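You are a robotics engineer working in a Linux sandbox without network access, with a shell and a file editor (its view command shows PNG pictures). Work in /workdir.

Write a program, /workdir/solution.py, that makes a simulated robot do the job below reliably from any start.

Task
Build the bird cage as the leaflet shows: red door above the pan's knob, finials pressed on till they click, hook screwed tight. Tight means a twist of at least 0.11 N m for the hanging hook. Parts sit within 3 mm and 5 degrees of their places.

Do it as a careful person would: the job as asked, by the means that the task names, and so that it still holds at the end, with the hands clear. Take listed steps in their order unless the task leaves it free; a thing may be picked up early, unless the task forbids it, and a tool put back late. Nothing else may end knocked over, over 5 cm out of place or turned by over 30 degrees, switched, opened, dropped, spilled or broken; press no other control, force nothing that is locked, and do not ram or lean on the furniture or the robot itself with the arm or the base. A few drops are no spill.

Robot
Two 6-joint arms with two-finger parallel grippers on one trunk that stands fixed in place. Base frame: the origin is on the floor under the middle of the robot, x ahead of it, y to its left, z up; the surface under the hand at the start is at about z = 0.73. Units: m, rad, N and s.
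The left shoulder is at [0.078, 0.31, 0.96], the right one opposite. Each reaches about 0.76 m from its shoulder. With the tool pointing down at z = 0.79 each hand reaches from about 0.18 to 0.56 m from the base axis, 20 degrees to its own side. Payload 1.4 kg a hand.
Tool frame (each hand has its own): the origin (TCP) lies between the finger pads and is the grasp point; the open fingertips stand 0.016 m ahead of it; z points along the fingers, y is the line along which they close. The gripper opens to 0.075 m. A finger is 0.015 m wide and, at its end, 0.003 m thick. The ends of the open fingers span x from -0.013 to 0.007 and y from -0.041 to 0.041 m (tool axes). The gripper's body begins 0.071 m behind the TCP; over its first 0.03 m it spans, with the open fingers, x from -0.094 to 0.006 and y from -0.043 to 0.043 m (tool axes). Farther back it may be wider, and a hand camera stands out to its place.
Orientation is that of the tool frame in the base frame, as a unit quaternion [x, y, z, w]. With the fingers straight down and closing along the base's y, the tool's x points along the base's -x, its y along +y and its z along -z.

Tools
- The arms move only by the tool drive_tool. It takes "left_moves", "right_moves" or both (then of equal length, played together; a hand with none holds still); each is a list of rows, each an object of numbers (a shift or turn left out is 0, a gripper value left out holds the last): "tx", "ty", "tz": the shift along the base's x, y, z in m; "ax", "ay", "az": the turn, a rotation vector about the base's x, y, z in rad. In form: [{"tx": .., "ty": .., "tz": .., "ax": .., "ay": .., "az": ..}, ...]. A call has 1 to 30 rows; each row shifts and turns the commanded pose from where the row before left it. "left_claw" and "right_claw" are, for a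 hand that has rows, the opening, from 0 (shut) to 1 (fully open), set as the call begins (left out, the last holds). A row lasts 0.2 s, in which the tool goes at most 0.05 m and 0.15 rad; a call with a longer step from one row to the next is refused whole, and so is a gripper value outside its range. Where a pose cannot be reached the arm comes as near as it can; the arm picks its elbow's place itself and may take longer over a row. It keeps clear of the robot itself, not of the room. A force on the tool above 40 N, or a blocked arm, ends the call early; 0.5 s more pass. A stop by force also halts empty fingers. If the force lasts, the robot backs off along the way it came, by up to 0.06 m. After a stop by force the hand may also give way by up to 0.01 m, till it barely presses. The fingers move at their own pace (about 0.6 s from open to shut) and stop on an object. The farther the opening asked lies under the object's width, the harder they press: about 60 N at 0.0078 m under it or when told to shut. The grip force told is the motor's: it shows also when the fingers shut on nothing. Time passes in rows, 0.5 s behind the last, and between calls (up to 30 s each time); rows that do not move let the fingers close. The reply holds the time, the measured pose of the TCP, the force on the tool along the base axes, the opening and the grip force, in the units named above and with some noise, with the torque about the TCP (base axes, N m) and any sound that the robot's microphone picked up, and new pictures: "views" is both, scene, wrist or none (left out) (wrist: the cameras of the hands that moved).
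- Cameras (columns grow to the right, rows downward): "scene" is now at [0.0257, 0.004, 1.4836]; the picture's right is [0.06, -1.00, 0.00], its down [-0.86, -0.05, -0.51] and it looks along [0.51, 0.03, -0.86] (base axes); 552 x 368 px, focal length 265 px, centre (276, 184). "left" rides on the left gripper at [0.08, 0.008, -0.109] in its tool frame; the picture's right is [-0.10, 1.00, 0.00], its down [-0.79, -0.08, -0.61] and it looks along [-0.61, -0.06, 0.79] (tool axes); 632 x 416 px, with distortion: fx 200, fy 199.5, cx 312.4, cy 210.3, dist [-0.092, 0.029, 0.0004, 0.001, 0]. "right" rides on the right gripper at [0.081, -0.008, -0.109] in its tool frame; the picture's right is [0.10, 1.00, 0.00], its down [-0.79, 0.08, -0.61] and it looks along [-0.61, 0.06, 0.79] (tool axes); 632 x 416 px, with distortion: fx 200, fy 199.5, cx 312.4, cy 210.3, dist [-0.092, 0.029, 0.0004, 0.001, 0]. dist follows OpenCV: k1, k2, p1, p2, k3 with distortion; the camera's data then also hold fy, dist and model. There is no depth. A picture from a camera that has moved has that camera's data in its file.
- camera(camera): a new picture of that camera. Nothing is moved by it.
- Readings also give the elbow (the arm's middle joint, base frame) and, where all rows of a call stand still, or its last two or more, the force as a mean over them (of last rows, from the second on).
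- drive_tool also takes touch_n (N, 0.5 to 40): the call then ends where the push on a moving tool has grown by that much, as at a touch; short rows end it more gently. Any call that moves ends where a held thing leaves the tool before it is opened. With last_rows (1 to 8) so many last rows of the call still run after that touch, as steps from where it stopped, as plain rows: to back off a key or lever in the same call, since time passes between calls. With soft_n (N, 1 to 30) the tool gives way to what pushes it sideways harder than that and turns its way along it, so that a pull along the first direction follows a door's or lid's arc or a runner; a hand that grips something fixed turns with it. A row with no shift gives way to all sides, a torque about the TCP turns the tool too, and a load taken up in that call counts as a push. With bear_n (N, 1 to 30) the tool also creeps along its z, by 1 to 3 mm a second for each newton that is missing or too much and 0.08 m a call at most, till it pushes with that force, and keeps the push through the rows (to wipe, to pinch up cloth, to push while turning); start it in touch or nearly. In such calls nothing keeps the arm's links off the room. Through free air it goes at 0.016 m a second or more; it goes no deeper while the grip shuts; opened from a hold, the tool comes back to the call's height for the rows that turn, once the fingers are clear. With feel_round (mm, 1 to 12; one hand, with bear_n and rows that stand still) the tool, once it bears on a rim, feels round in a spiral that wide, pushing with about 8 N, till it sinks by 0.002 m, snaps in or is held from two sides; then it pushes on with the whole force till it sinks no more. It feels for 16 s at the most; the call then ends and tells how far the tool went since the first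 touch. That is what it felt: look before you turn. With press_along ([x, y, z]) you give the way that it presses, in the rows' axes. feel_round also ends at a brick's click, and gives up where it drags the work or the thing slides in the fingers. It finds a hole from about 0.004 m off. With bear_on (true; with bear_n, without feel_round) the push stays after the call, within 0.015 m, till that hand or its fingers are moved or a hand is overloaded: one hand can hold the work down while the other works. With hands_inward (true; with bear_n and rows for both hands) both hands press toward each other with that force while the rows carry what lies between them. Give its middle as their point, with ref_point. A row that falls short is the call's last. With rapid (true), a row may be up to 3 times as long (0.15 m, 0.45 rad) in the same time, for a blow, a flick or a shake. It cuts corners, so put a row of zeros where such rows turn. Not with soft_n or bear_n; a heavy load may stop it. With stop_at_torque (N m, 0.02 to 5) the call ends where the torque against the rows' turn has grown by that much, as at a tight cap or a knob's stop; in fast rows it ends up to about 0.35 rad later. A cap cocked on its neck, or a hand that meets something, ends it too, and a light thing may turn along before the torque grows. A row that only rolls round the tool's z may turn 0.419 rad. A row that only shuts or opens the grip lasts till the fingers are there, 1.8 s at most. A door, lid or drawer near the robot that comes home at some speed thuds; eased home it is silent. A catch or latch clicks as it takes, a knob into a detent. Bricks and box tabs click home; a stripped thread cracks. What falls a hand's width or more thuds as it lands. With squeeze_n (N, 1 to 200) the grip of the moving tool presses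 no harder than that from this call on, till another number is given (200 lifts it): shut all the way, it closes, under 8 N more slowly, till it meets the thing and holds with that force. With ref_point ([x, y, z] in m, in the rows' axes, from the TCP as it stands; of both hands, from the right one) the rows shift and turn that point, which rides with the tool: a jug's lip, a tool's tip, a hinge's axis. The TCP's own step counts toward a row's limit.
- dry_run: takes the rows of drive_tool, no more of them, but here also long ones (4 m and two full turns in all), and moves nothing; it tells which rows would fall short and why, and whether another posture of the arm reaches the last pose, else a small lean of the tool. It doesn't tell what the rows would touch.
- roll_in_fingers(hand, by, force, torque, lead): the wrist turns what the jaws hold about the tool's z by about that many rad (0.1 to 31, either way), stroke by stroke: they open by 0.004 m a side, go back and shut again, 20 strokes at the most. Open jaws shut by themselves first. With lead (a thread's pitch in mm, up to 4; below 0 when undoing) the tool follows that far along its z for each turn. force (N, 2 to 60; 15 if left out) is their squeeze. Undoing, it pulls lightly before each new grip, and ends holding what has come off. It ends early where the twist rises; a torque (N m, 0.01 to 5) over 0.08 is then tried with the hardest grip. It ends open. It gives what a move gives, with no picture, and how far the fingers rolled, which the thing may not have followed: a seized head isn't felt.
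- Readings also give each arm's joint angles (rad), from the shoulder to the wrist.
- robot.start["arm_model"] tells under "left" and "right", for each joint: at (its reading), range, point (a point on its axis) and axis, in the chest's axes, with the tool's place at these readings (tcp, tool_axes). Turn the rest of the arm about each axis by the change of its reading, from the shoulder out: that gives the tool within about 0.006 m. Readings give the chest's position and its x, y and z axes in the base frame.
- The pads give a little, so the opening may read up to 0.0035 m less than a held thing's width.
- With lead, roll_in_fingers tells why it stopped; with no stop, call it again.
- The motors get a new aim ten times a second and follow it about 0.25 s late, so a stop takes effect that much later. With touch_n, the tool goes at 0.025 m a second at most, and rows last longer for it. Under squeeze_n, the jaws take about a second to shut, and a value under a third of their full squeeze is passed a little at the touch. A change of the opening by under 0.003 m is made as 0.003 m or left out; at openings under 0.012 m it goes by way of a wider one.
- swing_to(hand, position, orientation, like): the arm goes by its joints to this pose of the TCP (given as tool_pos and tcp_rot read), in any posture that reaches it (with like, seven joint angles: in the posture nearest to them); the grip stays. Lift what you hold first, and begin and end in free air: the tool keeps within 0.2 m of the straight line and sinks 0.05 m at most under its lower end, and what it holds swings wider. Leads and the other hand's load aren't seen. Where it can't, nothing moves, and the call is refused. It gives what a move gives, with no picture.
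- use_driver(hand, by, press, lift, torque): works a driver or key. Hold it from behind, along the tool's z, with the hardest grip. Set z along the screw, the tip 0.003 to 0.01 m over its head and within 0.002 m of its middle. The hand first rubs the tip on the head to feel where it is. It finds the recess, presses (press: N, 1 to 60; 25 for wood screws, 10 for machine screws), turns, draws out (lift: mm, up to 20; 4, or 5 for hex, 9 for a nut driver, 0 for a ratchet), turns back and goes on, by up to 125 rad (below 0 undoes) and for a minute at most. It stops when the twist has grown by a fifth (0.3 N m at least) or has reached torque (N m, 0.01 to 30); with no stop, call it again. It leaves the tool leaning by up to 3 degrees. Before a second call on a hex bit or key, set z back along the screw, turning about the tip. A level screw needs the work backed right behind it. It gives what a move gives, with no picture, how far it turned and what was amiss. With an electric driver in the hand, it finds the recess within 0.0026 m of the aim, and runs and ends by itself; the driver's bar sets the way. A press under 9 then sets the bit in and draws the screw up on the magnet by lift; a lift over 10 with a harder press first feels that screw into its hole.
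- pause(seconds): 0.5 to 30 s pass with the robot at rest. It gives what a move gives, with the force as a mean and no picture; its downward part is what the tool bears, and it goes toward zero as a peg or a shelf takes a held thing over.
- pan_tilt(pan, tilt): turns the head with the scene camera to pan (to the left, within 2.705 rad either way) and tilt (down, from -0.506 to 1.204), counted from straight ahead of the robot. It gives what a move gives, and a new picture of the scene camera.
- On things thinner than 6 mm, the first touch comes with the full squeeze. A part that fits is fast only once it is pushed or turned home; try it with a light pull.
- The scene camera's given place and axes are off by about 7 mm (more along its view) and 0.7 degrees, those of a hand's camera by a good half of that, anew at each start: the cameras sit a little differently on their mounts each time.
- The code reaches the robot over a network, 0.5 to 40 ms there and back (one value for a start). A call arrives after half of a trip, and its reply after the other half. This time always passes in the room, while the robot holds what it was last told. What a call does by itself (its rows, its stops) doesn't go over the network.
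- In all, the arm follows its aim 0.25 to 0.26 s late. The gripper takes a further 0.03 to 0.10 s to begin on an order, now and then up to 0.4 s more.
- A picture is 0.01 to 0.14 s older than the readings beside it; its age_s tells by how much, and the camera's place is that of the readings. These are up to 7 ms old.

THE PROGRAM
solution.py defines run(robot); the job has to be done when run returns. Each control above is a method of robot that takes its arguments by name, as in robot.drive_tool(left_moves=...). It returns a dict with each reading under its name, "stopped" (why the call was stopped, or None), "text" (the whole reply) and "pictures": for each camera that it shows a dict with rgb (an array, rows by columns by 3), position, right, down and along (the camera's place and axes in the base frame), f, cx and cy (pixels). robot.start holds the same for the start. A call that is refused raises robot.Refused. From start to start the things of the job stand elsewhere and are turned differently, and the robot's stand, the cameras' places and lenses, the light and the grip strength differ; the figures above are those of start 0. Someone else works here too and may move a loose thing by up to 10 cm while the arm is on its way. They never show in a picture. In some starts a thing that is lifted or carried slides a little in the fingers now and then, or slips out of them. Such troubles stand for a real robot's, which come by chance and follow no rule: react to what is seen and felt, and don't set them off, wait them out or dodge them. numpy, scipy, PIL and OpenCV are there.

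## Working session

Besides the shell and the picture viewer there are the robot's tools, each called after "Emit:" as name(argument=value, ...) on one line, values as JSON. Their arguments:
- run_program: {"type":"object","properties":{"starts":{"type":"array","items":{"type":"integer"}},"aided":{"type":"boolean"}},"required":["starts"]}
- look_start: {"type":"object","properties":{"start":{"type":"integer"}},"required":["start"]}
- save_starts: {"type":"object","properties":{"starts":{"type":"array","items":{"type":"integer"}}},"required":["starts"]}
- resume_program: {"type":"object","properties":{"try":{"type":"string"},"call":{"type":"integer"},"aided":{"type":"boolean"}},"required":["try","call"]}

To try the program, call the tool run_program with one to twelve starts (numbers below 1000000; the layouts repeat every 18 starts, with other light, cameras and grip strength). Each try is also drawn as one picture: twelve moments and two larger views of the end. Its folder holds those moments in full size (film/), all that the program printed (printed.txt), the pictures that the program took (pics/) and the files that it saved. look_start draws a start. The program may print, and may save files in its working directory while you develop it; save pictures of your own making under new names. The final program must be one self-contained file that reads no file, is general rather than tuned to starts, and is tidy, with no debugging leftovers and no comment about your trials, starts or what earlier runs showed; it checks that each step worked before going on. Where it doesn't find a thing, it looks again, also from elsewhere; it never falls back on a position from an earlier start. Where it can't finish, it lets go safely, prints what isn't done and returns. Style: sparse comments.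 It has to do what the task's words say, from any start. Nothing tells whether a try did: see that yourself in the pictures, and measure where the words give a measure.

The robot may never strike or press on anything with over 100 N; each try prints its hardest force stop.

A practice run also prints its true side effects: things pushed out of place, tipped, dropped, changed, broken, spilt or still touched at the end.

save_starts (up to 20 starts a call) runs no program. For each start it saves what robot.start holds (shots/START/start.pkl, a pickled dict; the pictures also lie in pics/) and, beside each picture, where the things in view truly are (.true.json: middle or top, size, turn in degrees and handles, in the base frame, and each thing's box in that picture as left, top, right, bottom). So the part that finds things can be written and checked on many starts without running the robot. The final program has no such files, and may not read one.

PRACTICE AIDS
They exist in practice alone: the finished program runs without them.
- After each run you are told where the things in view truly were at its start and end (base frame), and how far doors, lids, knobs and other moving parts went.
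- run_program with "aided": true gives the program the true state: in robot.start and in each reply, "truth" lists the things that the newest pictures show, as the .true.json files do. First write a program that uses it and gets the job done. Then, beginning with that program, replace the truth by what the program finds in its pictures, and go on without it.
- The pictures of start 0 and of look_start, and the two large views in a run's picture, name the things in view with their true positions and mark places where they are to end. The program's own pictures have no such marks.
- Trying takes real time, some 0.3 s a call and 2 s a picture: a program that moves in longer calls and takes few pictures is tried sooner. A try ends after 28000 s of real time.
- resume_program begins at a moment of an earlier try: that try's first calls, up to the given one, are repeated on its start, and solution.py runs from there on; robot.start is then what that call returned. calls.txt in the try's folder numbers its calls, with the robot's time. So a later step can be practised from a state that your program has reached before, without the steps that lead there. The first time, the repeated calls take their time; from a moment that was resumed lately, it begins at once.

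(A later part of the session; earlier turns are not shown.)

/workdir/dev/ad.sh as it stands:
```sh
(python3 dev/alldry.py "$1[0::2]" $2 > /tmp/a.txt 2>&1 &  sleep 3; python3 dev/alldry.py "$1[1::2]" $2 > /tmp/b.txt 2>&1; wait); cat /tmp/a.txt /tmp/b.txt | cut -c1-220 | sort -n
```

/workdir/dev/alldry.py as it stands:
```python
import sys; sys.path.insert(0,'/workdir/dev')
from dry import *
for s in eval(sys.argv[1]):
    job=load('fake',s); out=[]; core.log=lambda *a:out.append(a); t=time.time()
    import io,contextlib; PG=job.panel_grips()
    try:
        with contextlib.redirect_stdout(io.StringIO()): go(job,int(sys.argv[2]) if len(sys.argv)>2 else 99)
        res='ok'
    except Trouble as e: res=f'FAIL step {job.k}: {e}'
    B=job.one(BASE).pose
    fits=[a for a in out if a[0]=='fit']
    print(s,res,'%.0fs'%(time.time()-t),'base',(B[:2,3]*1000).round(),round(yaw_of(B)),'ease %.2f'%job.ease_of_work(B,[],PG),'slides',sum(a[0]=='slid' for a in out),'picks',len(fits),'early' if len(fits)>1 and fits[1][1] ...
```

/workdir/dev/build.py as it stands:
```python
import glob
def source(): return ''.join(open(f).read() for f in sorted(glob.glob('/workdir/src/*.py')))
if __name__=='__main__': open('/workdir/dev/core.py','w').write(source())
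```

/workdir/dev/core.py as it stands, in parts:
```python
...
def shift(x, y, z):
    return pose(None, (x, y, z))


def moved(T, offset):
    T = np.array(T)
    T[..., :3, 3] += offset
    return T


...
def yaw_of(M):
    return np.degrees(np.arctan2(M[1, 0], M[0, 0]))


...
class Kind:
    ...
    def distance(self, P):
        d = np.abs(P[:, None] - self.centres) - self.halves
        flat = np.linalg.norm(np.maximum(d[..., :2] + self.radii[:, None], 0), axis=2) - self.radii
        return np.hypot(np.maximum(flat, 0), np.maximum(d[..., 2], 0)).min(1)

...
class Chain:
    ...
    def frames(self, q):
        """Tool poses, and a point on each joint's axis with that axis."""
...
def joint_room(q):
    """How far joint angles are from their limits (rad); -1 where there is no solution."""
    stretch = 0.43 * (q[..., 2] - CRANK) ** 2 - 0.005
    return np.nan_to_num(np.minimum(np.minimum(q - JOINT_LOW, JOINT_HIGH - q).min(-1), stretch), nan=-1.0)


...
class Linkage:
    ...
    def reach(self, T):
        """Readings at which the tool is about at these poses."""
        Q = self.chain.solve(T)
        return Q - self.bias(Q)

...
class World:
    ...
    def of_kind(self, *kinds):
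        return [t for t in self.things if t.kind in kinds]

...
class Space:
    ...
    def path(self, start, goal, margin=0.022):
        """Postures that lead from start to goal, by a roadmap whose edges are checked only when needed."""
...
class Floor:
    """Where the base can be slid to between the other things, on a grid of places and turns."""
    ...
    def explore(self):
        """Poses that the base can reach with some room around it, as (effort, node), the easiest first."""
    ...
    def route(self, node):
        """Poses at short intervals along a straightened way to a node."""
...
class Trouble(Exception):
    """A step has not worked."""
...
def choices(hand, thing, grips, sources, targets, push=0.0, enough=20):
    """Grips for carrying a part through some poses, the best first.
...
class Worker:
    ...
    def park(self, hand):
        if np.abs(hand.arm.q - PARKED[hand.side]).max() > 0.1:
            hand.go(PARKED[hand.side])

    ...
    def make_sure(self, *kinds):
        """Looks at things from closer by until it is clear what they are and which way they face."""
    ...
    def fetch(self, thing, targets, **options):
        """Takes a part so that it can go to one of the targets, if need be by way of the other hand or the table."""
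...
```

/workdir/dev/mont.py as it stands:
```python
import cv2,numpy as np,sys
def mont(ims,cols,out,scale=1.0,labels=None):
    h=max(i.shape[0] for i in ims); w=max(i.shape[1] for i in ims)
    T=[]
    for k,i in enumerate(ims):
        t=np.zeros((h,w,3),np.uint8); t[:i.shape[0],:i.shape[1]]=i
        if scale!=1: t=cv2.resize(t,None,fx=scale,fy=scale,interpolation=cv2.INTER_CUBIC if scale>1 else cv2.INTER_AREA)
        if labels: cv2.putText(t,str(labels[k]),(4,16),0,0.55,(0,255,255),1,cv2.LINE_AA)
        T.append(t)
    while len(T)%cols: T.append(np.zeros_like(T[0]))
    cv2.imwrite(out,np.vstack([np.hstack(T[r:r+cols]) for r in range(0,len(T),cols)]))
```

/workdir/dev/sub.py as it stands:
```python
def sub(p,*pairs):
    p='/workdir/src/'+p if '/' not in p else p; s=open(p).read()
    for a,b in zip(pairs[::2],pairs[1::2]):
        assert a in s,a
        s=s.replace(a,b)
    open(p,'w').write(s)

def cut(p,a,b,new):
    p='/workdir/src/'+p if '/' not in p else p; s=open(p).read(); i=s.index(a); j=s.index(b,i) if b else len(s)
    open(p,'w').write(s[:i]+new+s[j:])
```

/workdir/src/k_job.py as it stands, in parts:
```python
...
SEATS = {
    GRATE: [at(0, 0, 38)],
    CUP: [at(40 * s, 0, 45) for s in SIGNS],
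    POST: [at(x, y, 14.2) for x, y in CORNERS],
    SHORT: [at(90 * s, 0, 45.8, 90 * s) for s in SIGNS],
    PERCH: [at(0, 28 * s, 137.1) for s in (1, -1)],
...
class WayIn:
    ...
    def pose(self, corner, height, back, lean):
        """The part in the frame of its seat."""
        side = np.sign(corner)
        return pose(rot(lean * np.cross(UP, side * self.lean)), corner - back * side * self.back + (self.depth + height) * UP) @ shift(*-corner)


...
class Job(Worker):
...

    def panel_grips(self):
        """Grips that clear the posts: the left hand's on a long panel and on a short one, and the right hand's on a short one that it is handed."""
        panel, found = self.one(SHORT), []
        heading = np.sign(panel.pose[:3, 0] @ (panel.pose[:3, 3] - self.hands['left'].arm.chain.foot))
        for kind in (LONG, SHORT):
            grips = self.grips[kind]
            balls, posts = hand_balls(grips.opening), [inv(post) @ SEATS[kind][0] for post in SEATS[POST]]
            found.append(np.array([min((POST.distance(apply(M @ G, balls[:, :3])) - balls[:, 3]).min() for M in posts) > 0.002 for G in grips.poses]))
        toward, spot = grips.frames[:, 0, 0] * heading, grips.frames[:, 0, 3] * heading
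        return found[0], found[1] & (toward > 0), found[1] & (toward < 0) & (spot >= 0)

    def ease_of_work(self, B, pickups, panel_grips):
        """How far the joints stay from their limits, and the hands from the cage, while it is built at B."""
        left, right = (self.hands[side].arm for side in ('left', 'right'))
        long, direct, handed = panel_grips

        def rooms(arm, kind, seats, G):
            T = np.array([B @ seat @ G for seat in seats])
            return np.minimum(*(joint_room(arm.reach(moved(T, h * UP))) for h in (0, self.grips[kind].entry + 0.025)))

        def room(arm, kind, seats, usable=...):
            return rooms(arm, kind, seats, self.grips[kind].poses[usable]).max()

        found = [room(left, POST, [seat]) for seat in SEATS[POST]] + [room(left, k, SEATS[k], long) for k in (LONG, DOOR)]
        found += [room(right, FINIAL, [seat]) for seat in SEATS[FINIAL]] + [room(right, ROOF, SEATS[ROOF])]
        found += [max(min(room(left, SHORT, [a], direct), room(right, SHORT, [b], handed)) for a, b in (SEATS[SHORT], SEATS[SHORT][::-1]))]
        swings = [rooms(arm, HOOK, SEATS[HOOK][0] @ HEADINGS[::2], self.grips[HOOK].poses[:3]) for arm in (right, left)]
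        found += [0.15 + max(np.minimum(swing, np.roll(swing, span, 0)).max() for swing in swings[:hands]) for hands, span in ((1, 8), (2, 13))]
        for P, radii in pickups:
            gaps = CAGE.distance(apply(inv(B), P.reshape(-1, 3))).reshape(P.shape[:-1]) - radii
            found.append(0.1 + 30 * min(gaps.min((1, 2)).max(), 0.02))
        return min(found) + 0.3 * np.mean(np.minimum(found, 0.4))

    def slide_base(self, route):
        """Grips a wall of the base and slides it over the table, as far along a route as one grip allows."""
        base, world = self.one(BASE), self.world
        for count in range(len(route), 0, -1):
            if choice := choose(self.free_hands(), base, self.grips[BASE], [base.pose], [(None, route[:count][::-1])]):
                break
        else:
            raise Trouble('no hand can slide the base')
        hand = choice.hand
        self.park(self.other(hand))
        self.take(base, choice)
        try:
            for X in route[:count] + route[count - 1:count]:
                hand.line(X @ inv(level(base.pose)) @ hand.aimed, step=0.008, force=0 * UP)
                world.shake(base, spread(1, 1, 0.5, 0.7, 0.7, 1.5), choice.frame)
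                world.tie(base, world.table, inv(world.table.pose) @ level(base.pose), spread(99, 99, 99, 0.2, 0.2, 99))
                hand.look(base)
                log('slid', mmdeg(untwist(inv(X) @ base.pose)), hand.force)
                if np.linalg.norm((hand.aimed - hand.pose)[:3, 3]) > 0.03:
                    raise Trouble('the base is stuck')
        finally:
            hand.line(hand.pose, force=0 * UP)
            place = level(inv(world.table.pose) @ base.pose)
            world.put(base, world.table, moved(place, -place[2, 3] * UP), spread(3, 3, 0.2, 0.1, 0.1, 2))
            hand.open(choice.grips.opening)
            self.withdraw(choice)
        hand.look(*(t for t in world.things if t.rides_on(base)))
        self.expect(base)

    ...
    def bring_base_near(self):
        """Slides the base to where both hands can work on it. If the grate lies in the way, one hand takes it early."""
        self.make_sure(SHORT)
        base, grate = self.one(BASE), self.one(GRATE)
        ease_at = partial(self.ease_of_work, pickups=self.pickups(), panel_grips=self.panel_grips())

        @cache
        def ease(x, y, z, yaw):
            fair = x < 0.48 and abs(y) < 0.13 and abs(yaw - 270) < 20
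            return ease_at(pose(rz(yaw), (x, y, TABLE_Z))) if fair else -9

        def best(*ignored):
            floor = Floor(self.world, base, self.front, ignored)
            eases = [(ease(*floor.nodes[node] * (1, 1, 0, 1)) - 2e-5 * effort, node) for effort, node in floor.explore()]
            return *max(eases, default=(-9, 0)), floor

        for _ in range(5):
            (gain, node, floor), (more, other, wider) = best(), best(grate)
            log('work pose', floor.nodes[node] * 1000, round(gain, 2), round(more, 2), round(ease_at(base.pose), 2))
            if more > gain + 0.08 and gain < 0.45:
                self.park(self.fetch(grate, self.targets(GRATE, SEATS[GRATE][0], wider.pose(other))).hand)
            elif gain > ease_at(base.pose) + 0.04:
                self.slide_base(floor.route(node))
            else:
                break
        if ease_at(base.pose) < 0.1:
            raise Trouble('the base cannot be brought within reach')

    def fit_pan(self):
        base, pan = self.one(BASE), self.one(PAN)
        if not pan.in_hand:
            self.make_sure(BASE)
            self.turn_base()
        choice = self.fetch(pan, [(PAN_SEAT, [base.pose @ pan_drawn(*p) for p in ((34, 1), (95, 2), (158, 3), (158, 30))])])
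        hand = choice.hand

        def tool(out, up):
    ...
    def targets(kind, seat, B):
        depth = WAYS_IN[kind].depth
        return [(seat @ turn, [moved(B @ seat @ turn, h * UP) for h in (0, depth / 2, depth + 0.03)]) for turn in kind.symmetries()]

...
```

```bash
cd /workdir && cat > /tmp/e7.py <<'EOF'
import sys; sys.path.insert(0,'/workdir/dev')
from sub import *
sub('k_job.py',"""            return np.minimum(*(joint_room(arm.reach(moved(T, h * UP))) for h in (0, self.grips[kind].entry + 0.025)))
""","""            Q = arm.reach(np.array([T, moved(T, (self.grips[kind].entry + 0.04) * UP), T @ shift(0, 0, -0.04)]))
            wrists = arm.chain.frames(Q)[1][..., 3:5, :]
            gaps = TRUNK.distance(wrists.reshape(-1, 3)).reshape(wrists.shape[:-1]).min(-1) - 0.05
            return np.fmin(joint_room(Q), 15 * gaps).min(0)
""")
EOF
python3 /tmp/e7.py && time bash dev/ad.sh "range(18)"
```

```text
0 ok 49s base [420.  60.] -75 ease 0.23 slides 6 picks 20  told 2 relays 1 low [('finial', -0.23)]
1 FAIL step 11: no grip takes the short panel to its place 20s base [370.  60.] -75 ease 0.32 slides 5 picks 8 early told 2 relays 0 low []
2 ok 40s base [390.  30.] -82 ease 0.31 slides 20 picks 20 early told 2 relays 1 low []
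3 ok 56s base [410.  70.] -75 ease 0.24 slides 4 picks 20  told 2 relays 1 low [('finial', -0.24)]
4 ok 44s base [370.  -0.] -90 ease 0.35 slides 6 picks 20  told 2 relays 1 low []
5 ok 52s base [370.  60.] -75 ease 0.32 slides 5 picks 21  told 2 relays 0 low []
6 ok 43s base [380.  30.] -83 ease 0.33 slides 6 picks 20  told 2 relays 1 low []
7 ok 50s base [400.  60.] -75 ease 0.27 slides 5 picks 20  told 2 relays 1 low []
8 ok 61s base [370. -70.] -98 ease 0.14 slides 5 picks 20  told 2 relays 1 low [('short panel', -0.23)]
9 ok 58s base [370. -20.] -90 ease 0.24 slides 5 picks 21  told 2 relays 1 low []
10 ok 47s base [370. -10.] -90 ease 0.29 slides 7 picks 20  told 2 relays 1 low []
11 FAIL step 11: no grip takes the short panel to its place 20s base [370.  60.] -75 ease 0.32 slides 5 picks 8  told 2 relays 0 low []
12 ok 55s base [370. -20.] -90 ease 0.24 slides 5 picks 20  told 2 relays 1 low []
13 ok 61s base [370. 100.] -75 ease 0.14 slides 5 picks 21 early told 2 relays 0 low [('finial', -0.27)]
14 ok 57s base [370.  20.] -90 ease 0.24 slides 5 picks 20  told 2 relays 1 low []
15 ok 53s base [380. -20.] -90 ease 0.23 slides 6 picks 20  told 2 relays 1 low []
16 ok 40s base [370. -30.] -98 ease 0.21 slides 5 picks 20  told 2 relays 1 low []
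17 ok 48s base [440.  60.] -75 ease 0.18 slides 5 picks 20  told 2 relays 1 low [('door panel', -0.51), ('finial', -0.3)]
real	7m19.227s
user	12m56.996s
sys	0m2.431s
```

```bash
cd /workdir && cat > /tmp/e8.py <<'EOF'
import sys; sys.path.insert(0,'/workdir/dev')
from sub import *
cut('k_job.py',"    def panel_grips(","        swings = ",'''    def panel_heading(self):
        """1 or -1: which way along a short panel the left hand points when it takes it from the rack."""
        panel = self.one(SHORT).pose
        return np.sign(panel[:3, 0] @ (panel[:3, 3] - self.hands['left'].arm.chain.foot))

    def ease_of_work(self, B, pickups):
        """Roughly how far the joints stay from their limits, and the hands from the cage, while it is built at B."""
        left, right = (self.hands[side].arm for side in ('left', 'right'))
        toward = self.grips[SHORT].frames[:, 0, 0] * self.panel_heading()

        def rooms(arm, kind, seats, G):
            T = np.array([B @ seat @ G for seat in seats])
            return np.minimum(*(joint_room(arm.reach(moved(T, h * UP))) for h in (0, self.grips[kind].entry + 0.025)))

        def room(arm, kind, seats, usable=...):
            return rooms(arm, kind, seats, self.grips[kind].poses[usable]).max()

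        found = [room(left, POST, [seat]) for seat in SEATS[POST]] + [room(left, k, SEATS[k]) for k in (LONG, DOOR)]
        found += [room(right, FINIAL, [seat]) for seat in SEATS[FINIAL]] + [room(right, ROOF, SEATS[ROOF])]
        found += [max(min(room(left, SHORT, [a], toward > 0), room(right, SHORT, [b], toward < 0)) for a, b in (SEATS[SHORT], SEATS[SHORT][::-1]))]
''')
sub('k_job.py',"    def slide_base(self",'''    def panel_score(self, B):
        """Score of the worst grip that the panels would need with the base at B and the posts in it."""
        base, posts, heading = self.one(BASE), self.world.of_kind(POST), self.panel_heading()
        left, right = self.hands.values()
        kept = [(t, t.parent, t.local) for t in [base] + posts]
        base.parent, base.local = None, B
        for post, seat in zip(posts, SEATS[POST]):
            post.parent, post.local = base, seat

        def score(hand, kind, seat, usable=lambda frame: True):
            found = choices(hand, self.one(kind), self.grips[kind], [], self.targets(kind, seat, B), enough=60 if kind is SHORT else 5)
            return max((c.score for c in found if usable(c.frame[0] * heading)), default=-1)

        shorts = [min(score(left, SHORT, a, lambda x: x[0] > 0), score(right, SHORT, b, lambda x: x[0] < 0 <= x[3]))
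                  for a, b in (SEATS[SHORT], SEATS[SHORT][::-1])]
        worst = min([max(shorts)] + [score(left, kind, SEATS[kind][0]) for kind in (LONG, DOOR)])
        for t, t.parent, t.local in kept:
            pass
        return worst

    def slide_base(self''')
sub('k_job.py',"""        for t, t.parent, t.local in kept:
            pass
""","""        for thing, parent, local in kept:
            thing.parent, thing.local = parent, local
""")
cut('k_job.py',"        self.make_sure(SHORT)\n","    def fit_pan(",'''        self.make_sure(SHORT)
        base, grate, pickups = self.one(BASE), self.one(GRATE), self.pickups()

        @cache
        def rough(x, y, yaw):
            return self.ease_of_work(pose(rz(yaw), (x, y, TABLE_Z)), pickups)

        @cache
        def ease(x, y, yaw):
            return rough(x, y, yaw) + min(self.panel_score(pose(rz(yaw), (x, y, TABLE_Z))) - 0.1, 0)

        def best(*ignored):
            floor, found = Floor(self.world, base, self.front, ignored), (-9, 0)
            places = [(2e-5 * effort, node, tuple(floor.nodes[node, [0, 1, 3]])) for effort, node in floor.explore()]
            places = [(rough(*p) - cost, cost, node, p) for cost, node, p in places if p[0] < 0.48 and abs(p[1]) < 0.13 and abs(p[2] - 270) < 20]
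            for bound, cost, node, place in sorted(places, reverse=True)[:120]:
                if bound > found[0]:
                    found = max(found, (ease(*place) - cost, node))
            return *found, floor

        for _ in range(5):
            (gain, node, floor), (more, other, wider) = best(), best(grate)
            now = ease(*base.pose[:2, 3], yaw_of(base.pose))
            log('work pose', floor.nodes[node] * 1000, round(gain, 2), round(more, 2), round(now, 2))
            if more > gain + 0.08 and gain < 0.4:
                self.park(self.fetch(grate, self.targets(GRATE, SEATS[GRATE][0], wider.pose(other))).hand)
            elif gain > now + 0.06:
                self.slide_base(floor.route(node))
            else:
                break
        if ease(*base.pose[:2, 3], yaw_of(base.pose)) < -0.3:
            raise Trouble('the base cannot be brought within reach')

''')
sub('/workdir/dev/alldry.py',"job.ease_of_work(B,[],PG)","job.ease_of_work(B,[])","    import io,contextlib; PG=job.panel_grips()\n","    import io,contextlib\n","'slides',","[a[2:] for a in out if a[0]=='work pose'][-1:],'slides',")
EOF
python3 /tmp/e8.py && time bash dev/ad.sh "range(18)" 17 | sed 's/np.float64//g'
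```

```text
0 ok 44s base [420.  60.] -75 ease 0.35 [((0.2), (0.2), (0.2))] slides 6 picks 14  told 2 relays 1 low []
1 ok 48s base [380.  50.] -75 ease 0.46 [((0.34), (0.34), (0.34))] slides 4 picks 14 early told 2 relays 1 low []
2 ok 55s base [400.  30.] -83 ease 0.44 [((0.32), (0.32), (0.32))] slides 20 picks 14 early told 2 relays 1 low []
3 ok 65s base [380.  50.] -75 ease 0.46 [((0.34), (0.34), (0.34))] slides 4 picks 14 early told 2 relays 1 low []
4 ok 58s base [400.  30.] -83 ease 0.44 [((0.32), (0.37), (0.32))] slides 5 picks 14  told 2 relays 1 low []
5 ok 41s base [370.  40.] -75 ease 0.50 [((0.35), (0.35), (0.35))] slides 5 picks 15  told 2 relays 0 low []
6 ok 43s base [400.  30.] -83 ease 0.44 [((0.32), (0.32), (0.32))] slides 5 picks 14  told 2 relays 1 low []
7 ok 44s base [400.  60.] -75 ease 0.39 [((0.27), (0.31), (0.27))] slides 5 picks 14  told 2 relays 1 low []
8 ok 43s base [370. -70.] -98 ease 0.43 [((-0.14), (-0.14), (-0.14))] slides 5 picks 14  told 2 relays 1 low [('short panel', -0.23)]
9 ok 44s base [370. -30.] -98 ease 0.42 [((0.21), (0.21), (0.21))] slides 5 picks 15  told 2 relays 1 low []
10 ok 45s base [370. -20.] -90 ease 0.43 [((0.32), (0.32), (0.32))] slides 6 picks 14 early told 2 relays 1 low []
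11 ok 37s base [380.  50.] -75 ease 0.46 [((0.35), (0.35), (0.35))] slides 4 picks 14  told 2 relays 1 low []
12 ok 36s base [370. -20.] -97 ease 0.39 [((0.18), (0.18), (0.18))] slides 5 picks 14  told 2 relays 1 low []
13 ok 45s base [410. 110.] -75 ease 0.14 [((-0.18), (-0.18), (-0.18))] slides 4 picks 14 early told 2 relays 1 low []
14 ok 42s base [370.  10.] -83 ease 0.39 [((0.3), (0.3), (0.3))] slides 5 picks 14 early told 2 relays 1 low []
15 ok 35s base [380. -20.] -90 ease 0.41 [((0.29), (0.29), (0.29))] slides 6 picks 14  told 2 relays 1 low []
16 ok 33s base [370. -30.] -98 ease 0.42 [((0.21), (0.21), (0.21))] slides 5 picks 14  told 2 relays 1 low []
17 ok 38s base [430.  50.] -83 ease 0.33 [((0.1), (0.1), (0.1))] slides 6 picks 14  told 2 relays 1 low [('door panel', -0.51)]
real	6m42.396s
user	12m24.011s
sys	0m1.736s
```

```bash
cd /workdir && cat dev/cfg.txt && python3 dev/build.py && python3 -c "import sys; sys.path.insert(0,'dev'); import core; print('ok')"
```

```text
dict()
ok
```

Emit:
run_program(starts=[18,19,20,21], aided=true)

```text
start 18: the program ran to its end; ended at 81 s after 43 calls; force stops 0; side effects: none; picture: runs/021_start18/film.png
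truly, at the start (base frame, m): cage base middle [0.592, 0.08, 0.753], turned -90.0 degrees; sliding pan middle [0.409, 0.091, 0.739], turned 1.0 degrees; floor grate middle [0.368, -0.203, 0.739], turned 93.0 degrees; feed cup middle [0.374, -0.381, 0.745], turned 128.0 degrees; feed cup middle [0.521, -0.424, 0.745], turned 93.0 degrees; grooved post middle [0.401, 0.41, 0.832], turned -84.0 degrees; grooved post middle [0.406, 0.358, 0.832], turned -84.0 degrees; grooved post middle [0.411, 0.307, 0.832], turned -84.0 degrees; grooved post middle [0.417, 0.255, 0.832], turned -84.0 degrees; door panel middle [0.584, 0.517, 0.807], turned 16.0 degrees; plain long panel middle [0.599, 0.467, 0.807], turned 16.0 degrees; short panel middle [0.612, 0.423, 0.807], turned 16.0 degrees; short panel middle [0.626, 0.373, 0.807], turned 16.0 degrees; perch middle [0.564, 0.288, 0.751], turned -81.0 degrees; perch middle [0.57, 0.248, 0.751], turned -81.0 degrees; cage roof middle [0.554, -0.162, 0.759], turned -84.0 degrees
truly, at the end (base frame, m): cage base middle [0.592, 0.08, 0.753], turned -90.0 degrees; sliding pan middle [0.567, 0.079, 0.747], turned -90.0 degrees; floor grate middle [0.368, -0.203, 0.739], turned 93.0 degrees; feed cup middle [0.374, -0.381, 0.745], turned 128.0 degrees; feed cup middle [0.521, -0.424, 0.745], turned 93.0 degrees; grooved post middle [0.401, 0.41, 0.832], turned -84.0 degrees; grooved post middle [0.406, 0.358, 0.832], turned -84.0 degrees; grooved post middle [0.411, 0.307, 0.832], turned -84.0 degrees; grooved post middle [0.417, 0.255, 0.832], turned -84.0 degrees; door panel middle [0.584, 0.517, 0.807], turned 16.0 degrees; plain long panel middle [0.599, 0.467, 0.807], turned 16.0 degrees; short panel middle [0.612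, 0.423, 0.807], turned 16.0 degrees; short panel middle [0.626, 0.373, 0.807], turned 16.0 degrees; perch middle [0.564, 0.288, 0.751], turned -81.0 degrees; perch middle [0.57, 0.248, 0.751], turned -81.0 degrees; cage roof middle [0.554, -0.162, 0.759], turned -84.0 degrees
^^^^^^^^^^^^^^^^
  File "/workdir/dev/core.py", line 2060, in score
    found = choices(hand, self.one(kind), self.grips[kind], [], self.targets(kind, seat, B), enough=60 if kind is SHORT else 5)
                          ~~~~~~~~^^^^^^
  File "/workdir/dev/core.py", line 1574, in one
    return self.world.of_kind(kind)[0]
           ~~~~~~~~~~~~~~~~~~~~~~~~^^^
IndexError: list index out of range

start 19: the program ran to its end; ended at 116 s after 62 calls; force stops 0; side effects: none; picture: runs/021_start19/film.png
truly, at the start (base frame, m): cage base middle [0.492, 0.08, 0.753], turned -90.0 degrees; sliding pan middle [0.31, 0.075, 0.739], turned 4.0 degrees; floor grate middle [0.284, -0.114, 0.739], turned -95.0 degrees; feed cup middle [0.34, -0.237, 0.745], turned 9.0 degrees; feed cup middle [0.261, -0.246, 0.745], turned -140.0 degrees; grooved post middle [0.273, 0.413, 0.832], turned -85.0 degrees; grooved post middle [0.277, 0.361, 0.832], turned -85.0 degrees; grooved post middle [0.282, 0.309, 0.832], turned -85.0 degrees; grooved post middle [0.287, 0.257, 0.832], turned -85.0 degrees; door panel middle [0.449, 0.514, 0.807], turned 29.0 degrees; plain long panel middle [0.474, 0.468, 0.807], turned 29.0 degrees; short panel middle [0.496, 0.428, 0.807], turned 29.0 degrees; short panel middle [0.521, 0.382, 0.807], turned 29.0 degrees; perch middle [0.428, 0.266, 0.751], turned -80.0 degrees; perch middle [0.435, 0.226, 0.751], turned -80.0 degrees; cage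 roof middle [0.494, -0.159, 0.759], turned -86.0 degrees
truly, at the end (base frame, m): cage base middle [0.586, 0.083, 0.753], turned -90.0 degrees; sliding pan middle [0.421, 0.083, 0.739], turned -90.0 degrees; floor grate middle [0.284, -0.114, 0.739], turned -95.0 degrees; feed cup middle [0.34, -0.237, 0.745], turned 9.0 degrees; feed cup middle [0.261, -0.246, 0.745], turned -140.0 degrees; grooved post middle [0.277, 0.361, 0.832], turned -85.0 degrees; grooved post middle [0.282, 0.309, 0.832], turned -85.0 degrees; grooved post middle [0.287, 0.257, 0.832], turned -85.0 degrees; perch middle [0.428, 0.266, 0.751], turned -80.0 degrees; perch middle [0.435, 0.226, 0.751], turned -80.0 degrees; cage roof middle [0.494, -0.159, 0.759], turned -86.0 degrees; finial middle [0.427, -0.414, 0.753], turned -68.0 degrees; finial middle [0.466, -0.398, 0.753], turned -68.0 degrees; finial middle [0.505, -0.382, 0.753], turned -68.0 degrees; finial middle [0.544, -0.366, 0.753], turned -68.0 degrees; hanging hook middle [0.588, -0.349, 0.767], turned -68.0 degrees
Traceback (most recent call last):
  File "solution.py", line 13, in run
    job.k=k; job.attempt(step); job.k=k+1; checkpoint(job,f'step {k} done')
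             ~~~~~~~~~~~^^^^^^
  File "/workdir/dev/core.py", line 2504, in attempt
    return step()
  File "/workdir/dev/core.py", line 2206, in push_pan
    raise Trouble('the pan is not home')
core.Trouble: the pan is not home

start 20: the program ran to its end; ended at 232 s after 144 calls; force stops 0; side effects: none; picture: runs/021_start20/film.png
truly, at the start (base frame, m): cage base middle [0.596, 0.061, 0.753], turned 178.0 degrees; sliding pan middle [0.371, 0.069, 0.739], turned -1.0 degrees; floor grate middle [0.374, -0.135, 0.739], turned -97.0 degrees; feed cup middle [0.306, -0.292, 0.745], turned 28.0 degrees; feed cup middle [0.507, -0.474, 0.745], turned -28.0 degrees; grooved post middle [0.367, 0.469, 0.832], turned -102.0 degrees; grooved post middle [0.357, 0.418, 0.832], turned -102.0 degrees; grooved post middle [0.346, 0.368, 0.832], turned -102.0 degrees; grooved post middle [0.335, 0.317, 0.832], turned -102.0 degrees; door panel middle [0.553, 0.481, 0.807], turned -15.0 degrees; plain long panel middle [0.539, 0.431, 0.807], turned -15.0 degrees; short panel middle [0.527, 0.387, 0.807], turned -15.0 degrees; short panel middle [0.514, 0.336, 0.807], turned -15.0 degrees; perch middle [0.552, 0.234, 0.751], turned -103.0 degrees; perch middle [0.543, 0.195, 0.751], turned -103.0 degrees; cage roof middle [0.549, -0.209, 0.759], turned -92.0 degrees
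truly, at the end (base frame, m): cage base middle [0.715, 0.044, 0.753], turned -89.0 degrees; sliding pan middle [0.599, 0.039, 0.745], turned -88.0 degrees; floor grate middle [0.374, -0.135, 0.739], turned -97.0 degrees; feed cup middle [0.306, -0.292, 0.745], turned 28.0 degrees; feed cup middle [0.507, -0.474, 0.745], turned -28.0 degrees; grooved post middle [0.367, 0.469, 0.832], turned -102.0 degrees; grooved post middle [0.357, 0.418, 0.832], turned -102.0 degrees; grooved post middle [0.335, 0.317, 0.832], turned -102.0 degrees; door panel middle [0.553, 0.481, 0.807], turned -15.0 degrees; plain long panel middle [0.539, 0.431, 0.807], turned -15.0 degrees; short panel middle [0.527, 0.387, 0.807], turned -15.0 degrees; short panel middle [0.514, 0.336, 0.807], turned -15.0 degrees; perch middle [0.552, 0.234, 0.751], turned -103.0 degrees; perch middle [0.543, 0.195, 0.751], turned -103.0 degrees; cage roof middle [0.549, -0.209, 0.759], turned -92.0 degrees; finial middle [0.542, -0.368, 0.753], turned -91.0 degrees
^^^^^^^^^^^^^^^^
  File "/workdir/dev/core.py", line 2060, in score
    found = choices(hand, self.one(kind), self.grips[kind], [], self.targets(kind, seat, B), enough=60 if kind is SHORT else 5)
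                          ~~~~~~~~^^^^^^
  File "/workdir/dev/core.py", line 1574, in one
    return self.world.of_kind(kind)[0]
           ~~~~~~~~~~~~~~~~~~~~~~~~^^^
IndexError: list index out of range

start 21: the program ran to its end; ended at 81 s after 43 calls; force stops 0; side effects: none; picture: runs/021_start21/film.png
truly, at the start (base frame, m): cage base middle [0.492, 0.08, 0.753], turned -90.0 degrees; sliding pan middle [0.311, 0.083, 0.739], turned 1.0 degrees; floor grate middle [0.272, -0.113, 0.739], turned 87.0 degrees; feed cup middle [0.332, -0.255, 0.745], turned -8.0 degrees; feed cup middle [0.305, -0.41, 0.745], turned 2.0 degrees; grooved post middle [0.319, 0.533, 0.832], turned -101.0 degrees; grooved post middle [0.309, 0.482, 0.832], turned -101.0 degrees; grooved post middle [0.3, 0.431, 0.832], turned -101.0 degrees; grooved post middle [0.29, 0.38, 0.832], turned -101.0 degrees; door panel middle [0.48, 0.533, 0.807], turned 13.0 degrees; plain long panel middle [0.492, 0.483, 0.807], turned 13.0 degrees; short panel middle [0.502, 0.438, 0.807], turned 13.0 degrees; short panel middle [0.514, 0.387, 0.807], turned 13.0 degrees; perch middle [0.58, 0.284, 0.751], turned -112.0 degrees; perch middle [0.565, 0.247, 0.751], turned -112.0 degrees; cage roof middle [0.487, -0.171, 0.759], turned -88.0 degrees
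truly, at the end (base frame, m): cage base middle [0.494, 0.08, 0.753], turned -89.0 degrees; sliding pan middle [0.469, 0.081, 0.747], turned -90.0 degrees; floor grate middle [0.272, -0.113, 0.739], turned 87.0 degrees; feed cup middle [0.332, -0.255, 0.745], turned -8.0 degrees; feed cup middle [0.305, -0.41, 0.745], turned 2.0 degrees; grooved post middle [0.319, 0.533, 0.832], turned -101.0 degrees; grooved post middle [0.309, 0.482, 0.832], turned -101.0 degrees; grooved post middle [0.3, 0.431, 0.832], turned -101.0 degrees; grooved post middle [0.29, 0.38, 0.832], turned -101.0 degrees; door panel middle [0.48, 0.533, 0.807], turned 13.0 degrees; plain long panel middle [0.492, 0.483, 0.807], turned 13.0 degrees; short panel middle [0.502, 0.438, 0.807], turned 13.0 degrees; short panel middle [0.514, 0.387, 0.807], turned 13.0 degrees; perch middle [0.58, 0.284, 0.751], turned -112.0 degrees; perch middle [0.565, 0.247, 0.751], turned -112.0 degrees; cage roof middle [0.487, -0.171, 0.759], turned -88.0 degrees
^^^^^^^^^^^^^^^^
  File "/workdir/dev/core.py", line 2060, in score
    found = choices(hand, self.one(kind), self.grips[kind], [], self.targets(kind, seat, B), enough=60 if kind is SHORT else 5)
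                          ~~~~~~~~^^^^^^
  File "/workdir/dev/core.py", line 1574, in one
    return self.world.of_kind(kind)[0]
           ~~~~~~~~~~~~~~~~~~~~~~~~^^^
IndexError: list index out of range
```

```bash
cd /workdir && for s in 19 20; do echo "=== $s"; grep -v "checkpoint" runs/021_start$s/trace.txt | awk '/fit pan/{f=1} f' | cut -c1-210 | head -75; done
```

```text
=== 19
[13] fit pan left 0.05 tilt 20 [ 30.  -72.5  12. ] 0.0
[14] drive_tool l 19 {'left_claw': 0.26} t 39.6 F [0.7, 0.0, -0.2] w 19.2
[15] see left inn 2.0 0.37 pan:0.77/292 [-0.3  0.2 -0.   0.   0.   0.1]
[16] drive_tool l 4  t 41.3 F [-0.4, -0.2, 0.5] w 19.2
[17] see left inn 0.9 0.21 pan:0.80/317 [ 0.1  0.  -0.   0.   0.   0.1]
[18] drive_tool l 6  t 43.4 F [0.4, 0.5, 0.6] w 19.2
[19] drive_tool l 1 {'squeeze_n': 200, 'left_claw': 0.0} t 44.3 F [-1.4, 0.7, 1.0] w 4.5
[20] drive_tool l 7  t 46.2 F [0.5, -0.2, -2.1] w 4.5
[21] see left inn 0.5 0.12 pan:0.81/306 [-0.1  0.2 -0.1  0.1  0.3 -0. ]
[22] drive_tool l 19  t 52.3 F [-0.6, -0.4, 0.1] w 4.5
[23] see left inn 0.7 0.33 pan:0.78/299 [-0.   0.1 -0.2 -0.   0.1  0. ] base:0.93/114 [ 0. -0. -0.  0. -0.  0.]
[24] drive_tool l 3  t 53.7 F [-0.5, 0.5, -0.9] w 4.5
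[25] see left inn 0.7 0.30 pan:0.75/299 [ 0.   0.  -0.1  0.   0.1  0. ] base:0.92/125 [-0.1  0.1 -0.   0.   0.  -0. ]
[26] drive_tool l 2  t 54.9 F [-0.4, 0.3, -1.3] w 4.5
[27] see left inn 0.1 0.06 pan:0.77/307 [-0.  0. -0. -0.  0.  0.] base:0.93/135 [ 0.   0.1 -0.   0.   0.  -0. ]
[28] drive_tool l 9 {'touch_n': 6} t 57.4 F [-1.9, 0.6, -1.0] w 4.5
[29] see left inn 0.4 0.11 pan:0.76/247 [ 0.  -0.  -0.1  0.   0.   0. ] base:0.34/220 [-0.1 -0.1 -0.   0.   0.   0. ]
[29] pan off [ -2.6 -11.2  -3.1  -2.2   0.3  -0.1]
[30] drive_tool l 18 {'touch_n': 6} t 61.8 F [-2.6, 0.8, 0.3] w 4.5
[31] see left inn 1.5 0.14 pan:0.78/245 [ 0.  -0.  -0.1 -0.   0.   0. ] base:0.19/347 [-0.1 -0.2 -0.  -0.  -0.   0. ]
[31] pan off [ -0.9 -12.6  -2.9  -1.9   0.2   0.2]
[32] drive_tool l 2  t 63.0 F [0.2, -1.1, -0.5] w 4.5
[33] drive_tool l 1 {'left_claw': 0.26} t 63.9 F [-0.1, -0.1, -1.1] w 19.5
[34] drive_tool l 6  t 65.6 F [-0.2, -1.3, -1.2] w 19.5
[35] see left inn 0.9 0.23 base:0.27/362 [-0.2  0.   0.  -0.   0.  -0. ] pan:0.84/220 [-3.2  1.8 -1.8  1.3  0.4  0. ]
[36] drive_tool l 7 {'left_claw': 0.0} t 68.0 F [0.1, 0.2, -1.4] w 0.0
[37] see left inn 0.3 0.22 base:0.16/368 [ 0.2  0.  -0.  -0.  -0.  -0. ] pan:0.87/176 [ 1.3 -0.6 -1.   0.9 -0.2  0.1]
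[38] drive_tool l 7  t 70.3 F [-0.3, 1.3, 0.9] w 0.0
[39] drive_tool l 16 {'touch_n': 6} t 72.6 F [0.6, -0.3, 0.2] w 0.0 stopped in row 9 (left hand): the force on the tool changed by as much as was asked; the commanded pose now lies on the row's line, as far alo
[40] drive_tool l 6  t 74.3 F [0.4, -0.9, -0.2] w 0.0
[41] see left inn 0.5 0.13 base:0.23/319 [ 0.5  2.4 -0.   0.   0.   0.1] pan:0.00/153 [-0. -0.  0.  0.  0.  0.]
[41] pan off [-0. -0.  0.  0.  0.  0.] [1.  2.3 0.3 0.2 0.2 0.7]
[41] TROUBLE the pan is not home
[42] drive_tool l 18  t 78.8 F [0.7, -0.8, -1.0] w 0.0
[43] drive_tool l 18 {'left_claw': 0.0} t 83.1 F [-0.5, 0.1, 0.2] w 0.0
[44] see left inn 0.5 0.21 base:0.21/324 [-0.  -0.1 -0.  -0.   0.   0. ] pan:0.01/180 [ 0.1  0.1  0.  -0.  -0.   0. ]
[45] drive_tool l 7  t 85.3 F [1.4, -1.0, -0.3] w 0.0
[46] drive_tool l 4 {'touch_n': 6} t 86.7 F [-1.5, -0.1, 0.3] w 0.0
[47] drive_tool l 6  t 88.4 F [0.6, -0.3, -0.5] w 0.0
[48] see left inn 0.5 0.02 base:0.25/336 [-3.1 -0.6 -0.  -0.  -0.   0.9] pan:0.00/183 [-0.   0.4  0.  -0.   0.  -0. ]
[48] pan off [-0.   0.4  0.  -0.   0.  -0. ] [1.  2.3 0.3 0.2 0.2 0.7]
[48] TROUBLE the pan is not home
[49] drive_tool l 18  t 93.0 F [1.3, 0.3, 0.7] w 0.0
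[50] drive_tool l 18 {'left_claw': 0.0} t 97.3 F [0.6, -0.7, -0.1] w 0.0
[51] see left inn 0.3 0.19 base:0.20/299 [-0.1 -0.3 -0.  -0.  -0.   0. ] pan:0.00/172 [ 0.   0.1  0.  -0.  -0.   0. ]
[52] drive_tool l 6  t 99.3 F [-0.2, 0.0, -0.3] w 0.0
[53] drive_tool l 4 {'touch_n': 6} t 100.7 F [0.2, 0.0, -0.7] w 0.0
[54] drive_tool l 6  t 102.4 F [0.9, -0.2, -0.1] w 0.0
[55] see left inn 0.4 0.04 base:0.25/325 [-0.4  0.7 -0.   0.  -0.  -0.5] pan:0.00/177 [-0.   0.1 -0.  -0.   0.   0. ]
[55] pan off [-0.   0.1 -0.  -0.   0.   0. ] [1.  2.  0.3 0.2 0.2 0.7]
[55] TROUBLE the pan is not home
[56] drive_tool l 18  t 106.8 F [-0.2, -0.3, 0.1] w 0.0
[57] drive_tool l 18 {'left_claw': 0.0} t 111.2 F [0.5, 0.0, 0.6] w 0.0
[58] see left inn 0.4 0.09 base:0.23/319 [ 0.  -0.3 -0.  -0.  -0.   0. ] pan:0.00/167 [-0.   0.2 -0.  -0.   0.   0. ]
[59] drive_tool l 7  t 113.4 F [0.4, 0.6, 0.5] w 0.0
[60] drive_tool l 4 {'touch_n': 6} t 114.7 F [-1.5, 0.4, -0.5] w 0.0
[61] drive_tool l 6  t 116.4 F [0.1, -1.5, -0.6] w 0.0
[62] see left inn 0.2 0.02 base:0.26/329 [ 0.4  1.   0.   0.  -0.   0.3] pan:0.01/175 [-0.1 -0.  -0.   0.   0.  -0. ]
[62] pan off [-0.1 -0.  -0.   0.   0.  -0. ] [1.  2.2 0.3 0.2 0.2 0.7]
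[62] TROUBLE the pan is not home
[62] Traceback (most recent call last):
  File "solution.py", line 13, in run
             ~~~~~~~~~~~^^^^^^
  File "/workdir/dev/core.py", line 2504, in attempt
    return step()
  File "/workdir/dev/core.py", line 2206, in push_pan
    raise Trouble('the pan is not home')
core.Trouble: the pan is not home

=== 20
[63] fit pan left -0.06 tilt 20 [-30.  -72.5  12. ] 0.0
[64] drive_tool l 10 {'left_claw': 0.26} t 105.3 F [0.2, -0.6, 0.4] w 19.4
[65] see left inn 1.1 0.04 pan:0.58/231 [ 0.2 -0.1 -0.  -0.  -0.  -0.1]
[66] drive_tool l 3  t 106.7 F [-0.9, 0.7, -0.4] w 19.4
[67] see left inn 0.8 0.23 pan:0.54/231 [ 0.1 -0.  -0.  -0.  -0.  -0. ]
[68] drive_tool l 6  t 108.7 F [-0.2, 0.6, 0.0] w 19.4
[69] drive_tool l 1 {'squeeze_n': 200, 'left_claw': 0.0} t 109.6 F [0.0, 0.5, 1.6] w 4.3
[70] drive_tool l 7  t 111.5 F [0.1, -0.5, -2.3] w 4.3
[71] see left inn 0.5 0.07 pan:0.70/220 [-1.1  0.2 -0.3 -0.  -0.4 -0. ]
[72] drive_tool l 19  t 117.6 F [-0.5, -0.4, -1.3] w 4.3
[73] see left inn 1.8 0.43 pan:0.73/222 [-0.4  0.1 -0.1  0.   0.1 -0. ] base:0.89/184 [ 0.   0.3 -0.1  0.  -0.  -0.1]
[74] drive_tool l 3  t 119.0 F [0.5, 0.7, -0.4] w 4.3
[75] see left inn 0.5 0.15 pan:0.73/222 [-0.2 -0.  -0.1 -0.1  0.  -0. ] base:0.88/178 [ 0.   0.2 -0.   0.  -0.  -0. ]
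[76] drive_tool l 2  t 120.1 F [0.5, 0.4, -1.7] w 4.3
[77] see left inn 0.3 0.04 pan:0.71/224 [-0.1 -0.  -0.  -0.1  0.  -0. ] base:0.87/182 [ 0.   0.1 -0.   0.  -0.  -0. ]
[78] drive_tool l 9 {'touch_n': 6} t 122.7 F [-2.3, 0.4, -0.9] w 4.3
[79] see left inn 0.4 0.07 pan:0.59/160 [-0. -0.  0. -0. -0. -0.] base:0.40/245 [ 0.   0.1 -0.  -0.  -0.   0. ]
[79] pan off [ -0.1 -13.1  -3.6  -2.5   0.1  -0.4]
[80] drive_tool l 18 {'touch_n': 6} t 125.1 F [0.9, -0.5, -0.4] w 4.3 stopped in row 9 (left hand): the force on the tool changed by as much as was asked; the commanded pose now lies on the row's line, as far a
[81] see left inn 0.4 0.08 pan:0.55/149 [-0.  -0.   0.1 -0.  -0.1 -0. ] base:0.35/292 [-1.2 16.9  1.   0.1  0.4  1.5]
[81] pan off [ -0.7 -80.7  -6.   -3.6  -0.2  -2.3]
[82] drive_tool l 9  t 127.7 F [1.9, -1.0, -2.6] w 4.3
[83] drive_tool l 2  t 128.6 F [-0.3, 0.1, -1.0] w 4.3
[84] see left inn 0.2 0.05 pan:0.72/226 [-1.8  0.5  1.6  0.3 -0.2  0.4] base:0.51/168 [-0.4 -0.1  0.3  0.   0.1  0.1]
[85] drive_tool l 2  t 129.8 F [-1.0, 0.2, -1.0] w 4.3
[86] see left inn 0.1 0.03 pan:0.72/225 [-0.1 -0.1  0.  -0.1  0.  -0. ] base:0.52/176 [-0.3 -0.2  0.2  0.   0.   0.1]
[87] drive_tool l 9 {'touch_n': 6} t 132.3 F [-1.5, -0.2, -0.9] w 4.3
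[88] see left inn 0.5 0.11 pan:0.75/150 [-0. -0. -0. -0.  0. -0.] base:0.44/248 [ 0.1  0.3  0.   0.1 -0.   0. ]
[88] pan off [-1.  -3.5 -0.1 -0.4  0.5 -0.1]
[89] drive_tool l 17 {'touch_n': 6} t 135.9 F [-0.1, 0.9, -1.0] w 4.3 stopped in row 14 (left hand): the force on the tool changed by as much as was asked; the commanded pose now lies on the row's line, as far 
[90] see left inn 0.8 0.03 pan:0.71/125 [-0.  -0.   0.  -0.1 -0.  -0.1] base:0.20/367 [0.2 0.7 0.1 0.1 0.1 0. ]
[90] pan off [  2.6 -35.8  -5.5  -3.6  -0.3  -1. ]
[91] drive_tool l 16  t 139.9 F [1.7, 0.1, -1.6] w 4.3
[92] drive_tool l 2  t 140.8 F [0.1, 1.1, -1.4] w 4.3
[93] see left inn 0.3 0.09 pan:0.68/225 [ 0. -0. -0. -0. -0. -0.] base:0.35/169 [-0.1  0.   0.   0.   0.   0. ]
[94] drive_tool l 2  t 142.0 F [-0.7, -0.2, -1.8] w 4.3
[95] see left inn 0.2 0.05 pan:0.67/226 [ 0. -0. -0. -0. -0. -0.] base:0.35/175 [ 0.  -0.1  0.  -0.   0.  -0. ]
[96] drive_tool l 9 {'touch_n': 6} t 144.5 F [-0.6, 1.2, -1.6] w 4.3
[97] see left inn 0.2 0.04 pan:0.75/169 [-0. -0.  0. -0. -0. -0.] base:0.42/240 [-1.3  3.8  0.6 -0.5  0.2 -0.7]
[97] pan off [ 1.9 -5.1 -0.7  0.3 -0.1  0.8]
[98] drive_tool l 18 {'touch_n': 6} t 148.7 F [0.3, 0.1, -0.4] w 4.3 stopped in row 17 (left hand): the force on the tool changed by as much as was asked; the commanded pose now lies on the row's line, as far a
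[99] see left inn 0.4 0.13 pan:0.70/116 [-0. -0.  0. -0.  0. -0.] base:0.17/365 [ 0.4  0.9  0.   0.  -0.   0.1]
[99] pan off [ -0.2 -22.4  -5.7  -2.9   0.2  -0.3]
[100] drive_tool l 18  t 153.1 F [1.4, -0.2, -2.6] w 4.3
[101] drive_tool l 2  t 154.0 F [0.5, 0.0, -1.3] w 4.3
[102] see left inn 0.6 0.22 pan:0.68/228 [-0. -0. -0. -0. -0.  0.] base:0.36/173 [ 0.7 -0.6 -0.4 -0.1 -0.  -0.1]
[103] drive_tool l 2  t 155.2 F [-0.2, 0.9, -1.0] w 4.3
[104] see left inn 0.2 0.05 pan:0.69/227 [-0. -0. -0. -0. -0.  0.] base:0.33/177 [ 0.2 -0.  -0.  -0.  -0.  -0. ]
[105] drive_tool l 9 {'touch_n': 6} t 157.7 F [0.8, 0.6, -1.5] w 4.3
[106] see left inn 0.5 0.10 pan:0.73/162 [-0. -0.  0. -0. -0. -0.] base:0.39/215 [-1.9 11.1  1.5 -0.1  0.3  1.1]
[106] pan off [ -0.2 -13.2  -1.5  -0.1  -0.1  -1. ]
[107] drive_tool l 19 {'touch_n': 6} t 162.5 F [0.9, 0.0, -0.6] w 4.3 stopped in row 19 (left hand): the force on the tool changed by as much as was asked; the commanded pose now lies on the row's line, as far 
[108] see left inn 0.8 0.07 pan:0.73/112 [-0. -0. -0. -0.  0. -0.] base:0.19/360 [-0.1  0.8  0.1  0.  -0.   0.1]
[108] pan off [  2.3 -17.4  -5.4  -3.    0.4  -1.2]
[109] drive_tool l 19  t 167.2 F [1.8, -1.7, -1.3] w 4.3
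[109] TROUBLE the pan does not go into its slot
[110] drive_tool l 21  t 172.5 F [-0.3, -0.3, -1.2] w 4.3
[111] drive_tool l 20  t 177.4 F [0.2, 0.0, -0.9] w 4.3
[112] see left inn 0.6 0.16 pan:0.68/226 [-0. -0. -0. -0. -0.  0.] base:0.33/193 [-0.2  0.6  0.4  0.1 -0.   0. ]
[113] drive_tool l 4  t 179.0 F [-0.2, 0.2, -0.6] w 4.3
[114] see left inn 0.4 0.08 pan:0.71/219 [-0. -0. -0. -0. -0. -0.] base:0.31/172 [ 0.1 -0.  -0.2  0.  -0.  -0. ]
[115] drive_tool l 2  t 180.1 F [-0.4, -0.6, -0.4] w 4.3
[116] see left inn 0.4 0.07 pan:0.70/215 [ 0. -0. -0. -0. -0.  0.] base:0.32/183 [ 0.2 -0.1  0.  -0.  -0.  -0. ]
[117] drive_tool l 9 {'touch_n': 6} t 182.7 F [-0.8, 0.6, -0.7] w 4.3
[118] see left inn 0.3 0.05 pan:0.78/152 [-0.  0. -0. -0. -0.  0.] base:0.27/262 [ 0.2  0.1  0.   0.   0.  -0. ]
[118] pan off [0.7 0.3 1.5 0.1 0.2 0.2]
[119] drive_tool l 17 {'touch_n': 6} t 186.8 F [-1.0, 0.2, -1.4] w 4.3
[120] see left inn 0.7 0.13 pan:0.51/121 [ 0.  0. -0.  0. -0.  0.] base:0.16/371 [-0.   0.1  0.   0.   0.   0. ]
[120] pan off [ 1.9 -1.5 -0.9 -0.4 -0.3  0. ]
[121] drive_tool l 2  t 188.0 F [-1.1, 0.9, -1.2] w 4.3
[122] drive_tool l 1 {'left_claw': 0.26} t 188.9 F [0.9, -1.3, 0.6] w 19.4
[123] drive_tool l 6  t 190.9 F [1.9, -0.9, -0.3] w 19.4
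[124] see left inn 0.7 0.14 base:0.19/440 [ 0.  -0.1 -0.  -0.  -0.  -0. ] pan:0.46/154 [-0.7  0.4 -0.6  1.  -0.2 -0.1]
[125] drive_tool l 7 {'left_claw': 0.0} t 193.2 F [0.3, -0.3, 0.5] w 0.0
[126] see left inn 0.9 0.19 base:0.21/316 [ 7.  -4.2 -0.4  1.  -0.   0.6] pan:0.62/180 [ 0.1 -0.   0.1  0.6  0.1  0.1]
```

```bash
cd /workdir && cat dev/ov.py | head -30; python3 dev/ov.py 021_start19 "[27,29]" 2 0.8
```

```text
import sys,glob,cv2; sys.path.insert(0,'/workdir/dev')
from mont import mont
d=sorted(glob.glob(f'/workdir/runs/{sys.argv[1]}*'))[0]; idx=eval(sys.argv[2]); cols=int(sys.argv[3]); sc=float(sys.argv[4]); c=eval(sys.argv[5]) if len(sys.argv)>5 else (0,900,0,1300)
idx=[i for i in idx if glob.glob(f'{d}/ov/{i}.jpg')]
mont([cv2.imread(f'{d}/ov/{i}.jpg')[c[0]:c[1],c[2]:c[3]] for i in idx],cols,'/workdir/v/a.png',sc,idx)
```

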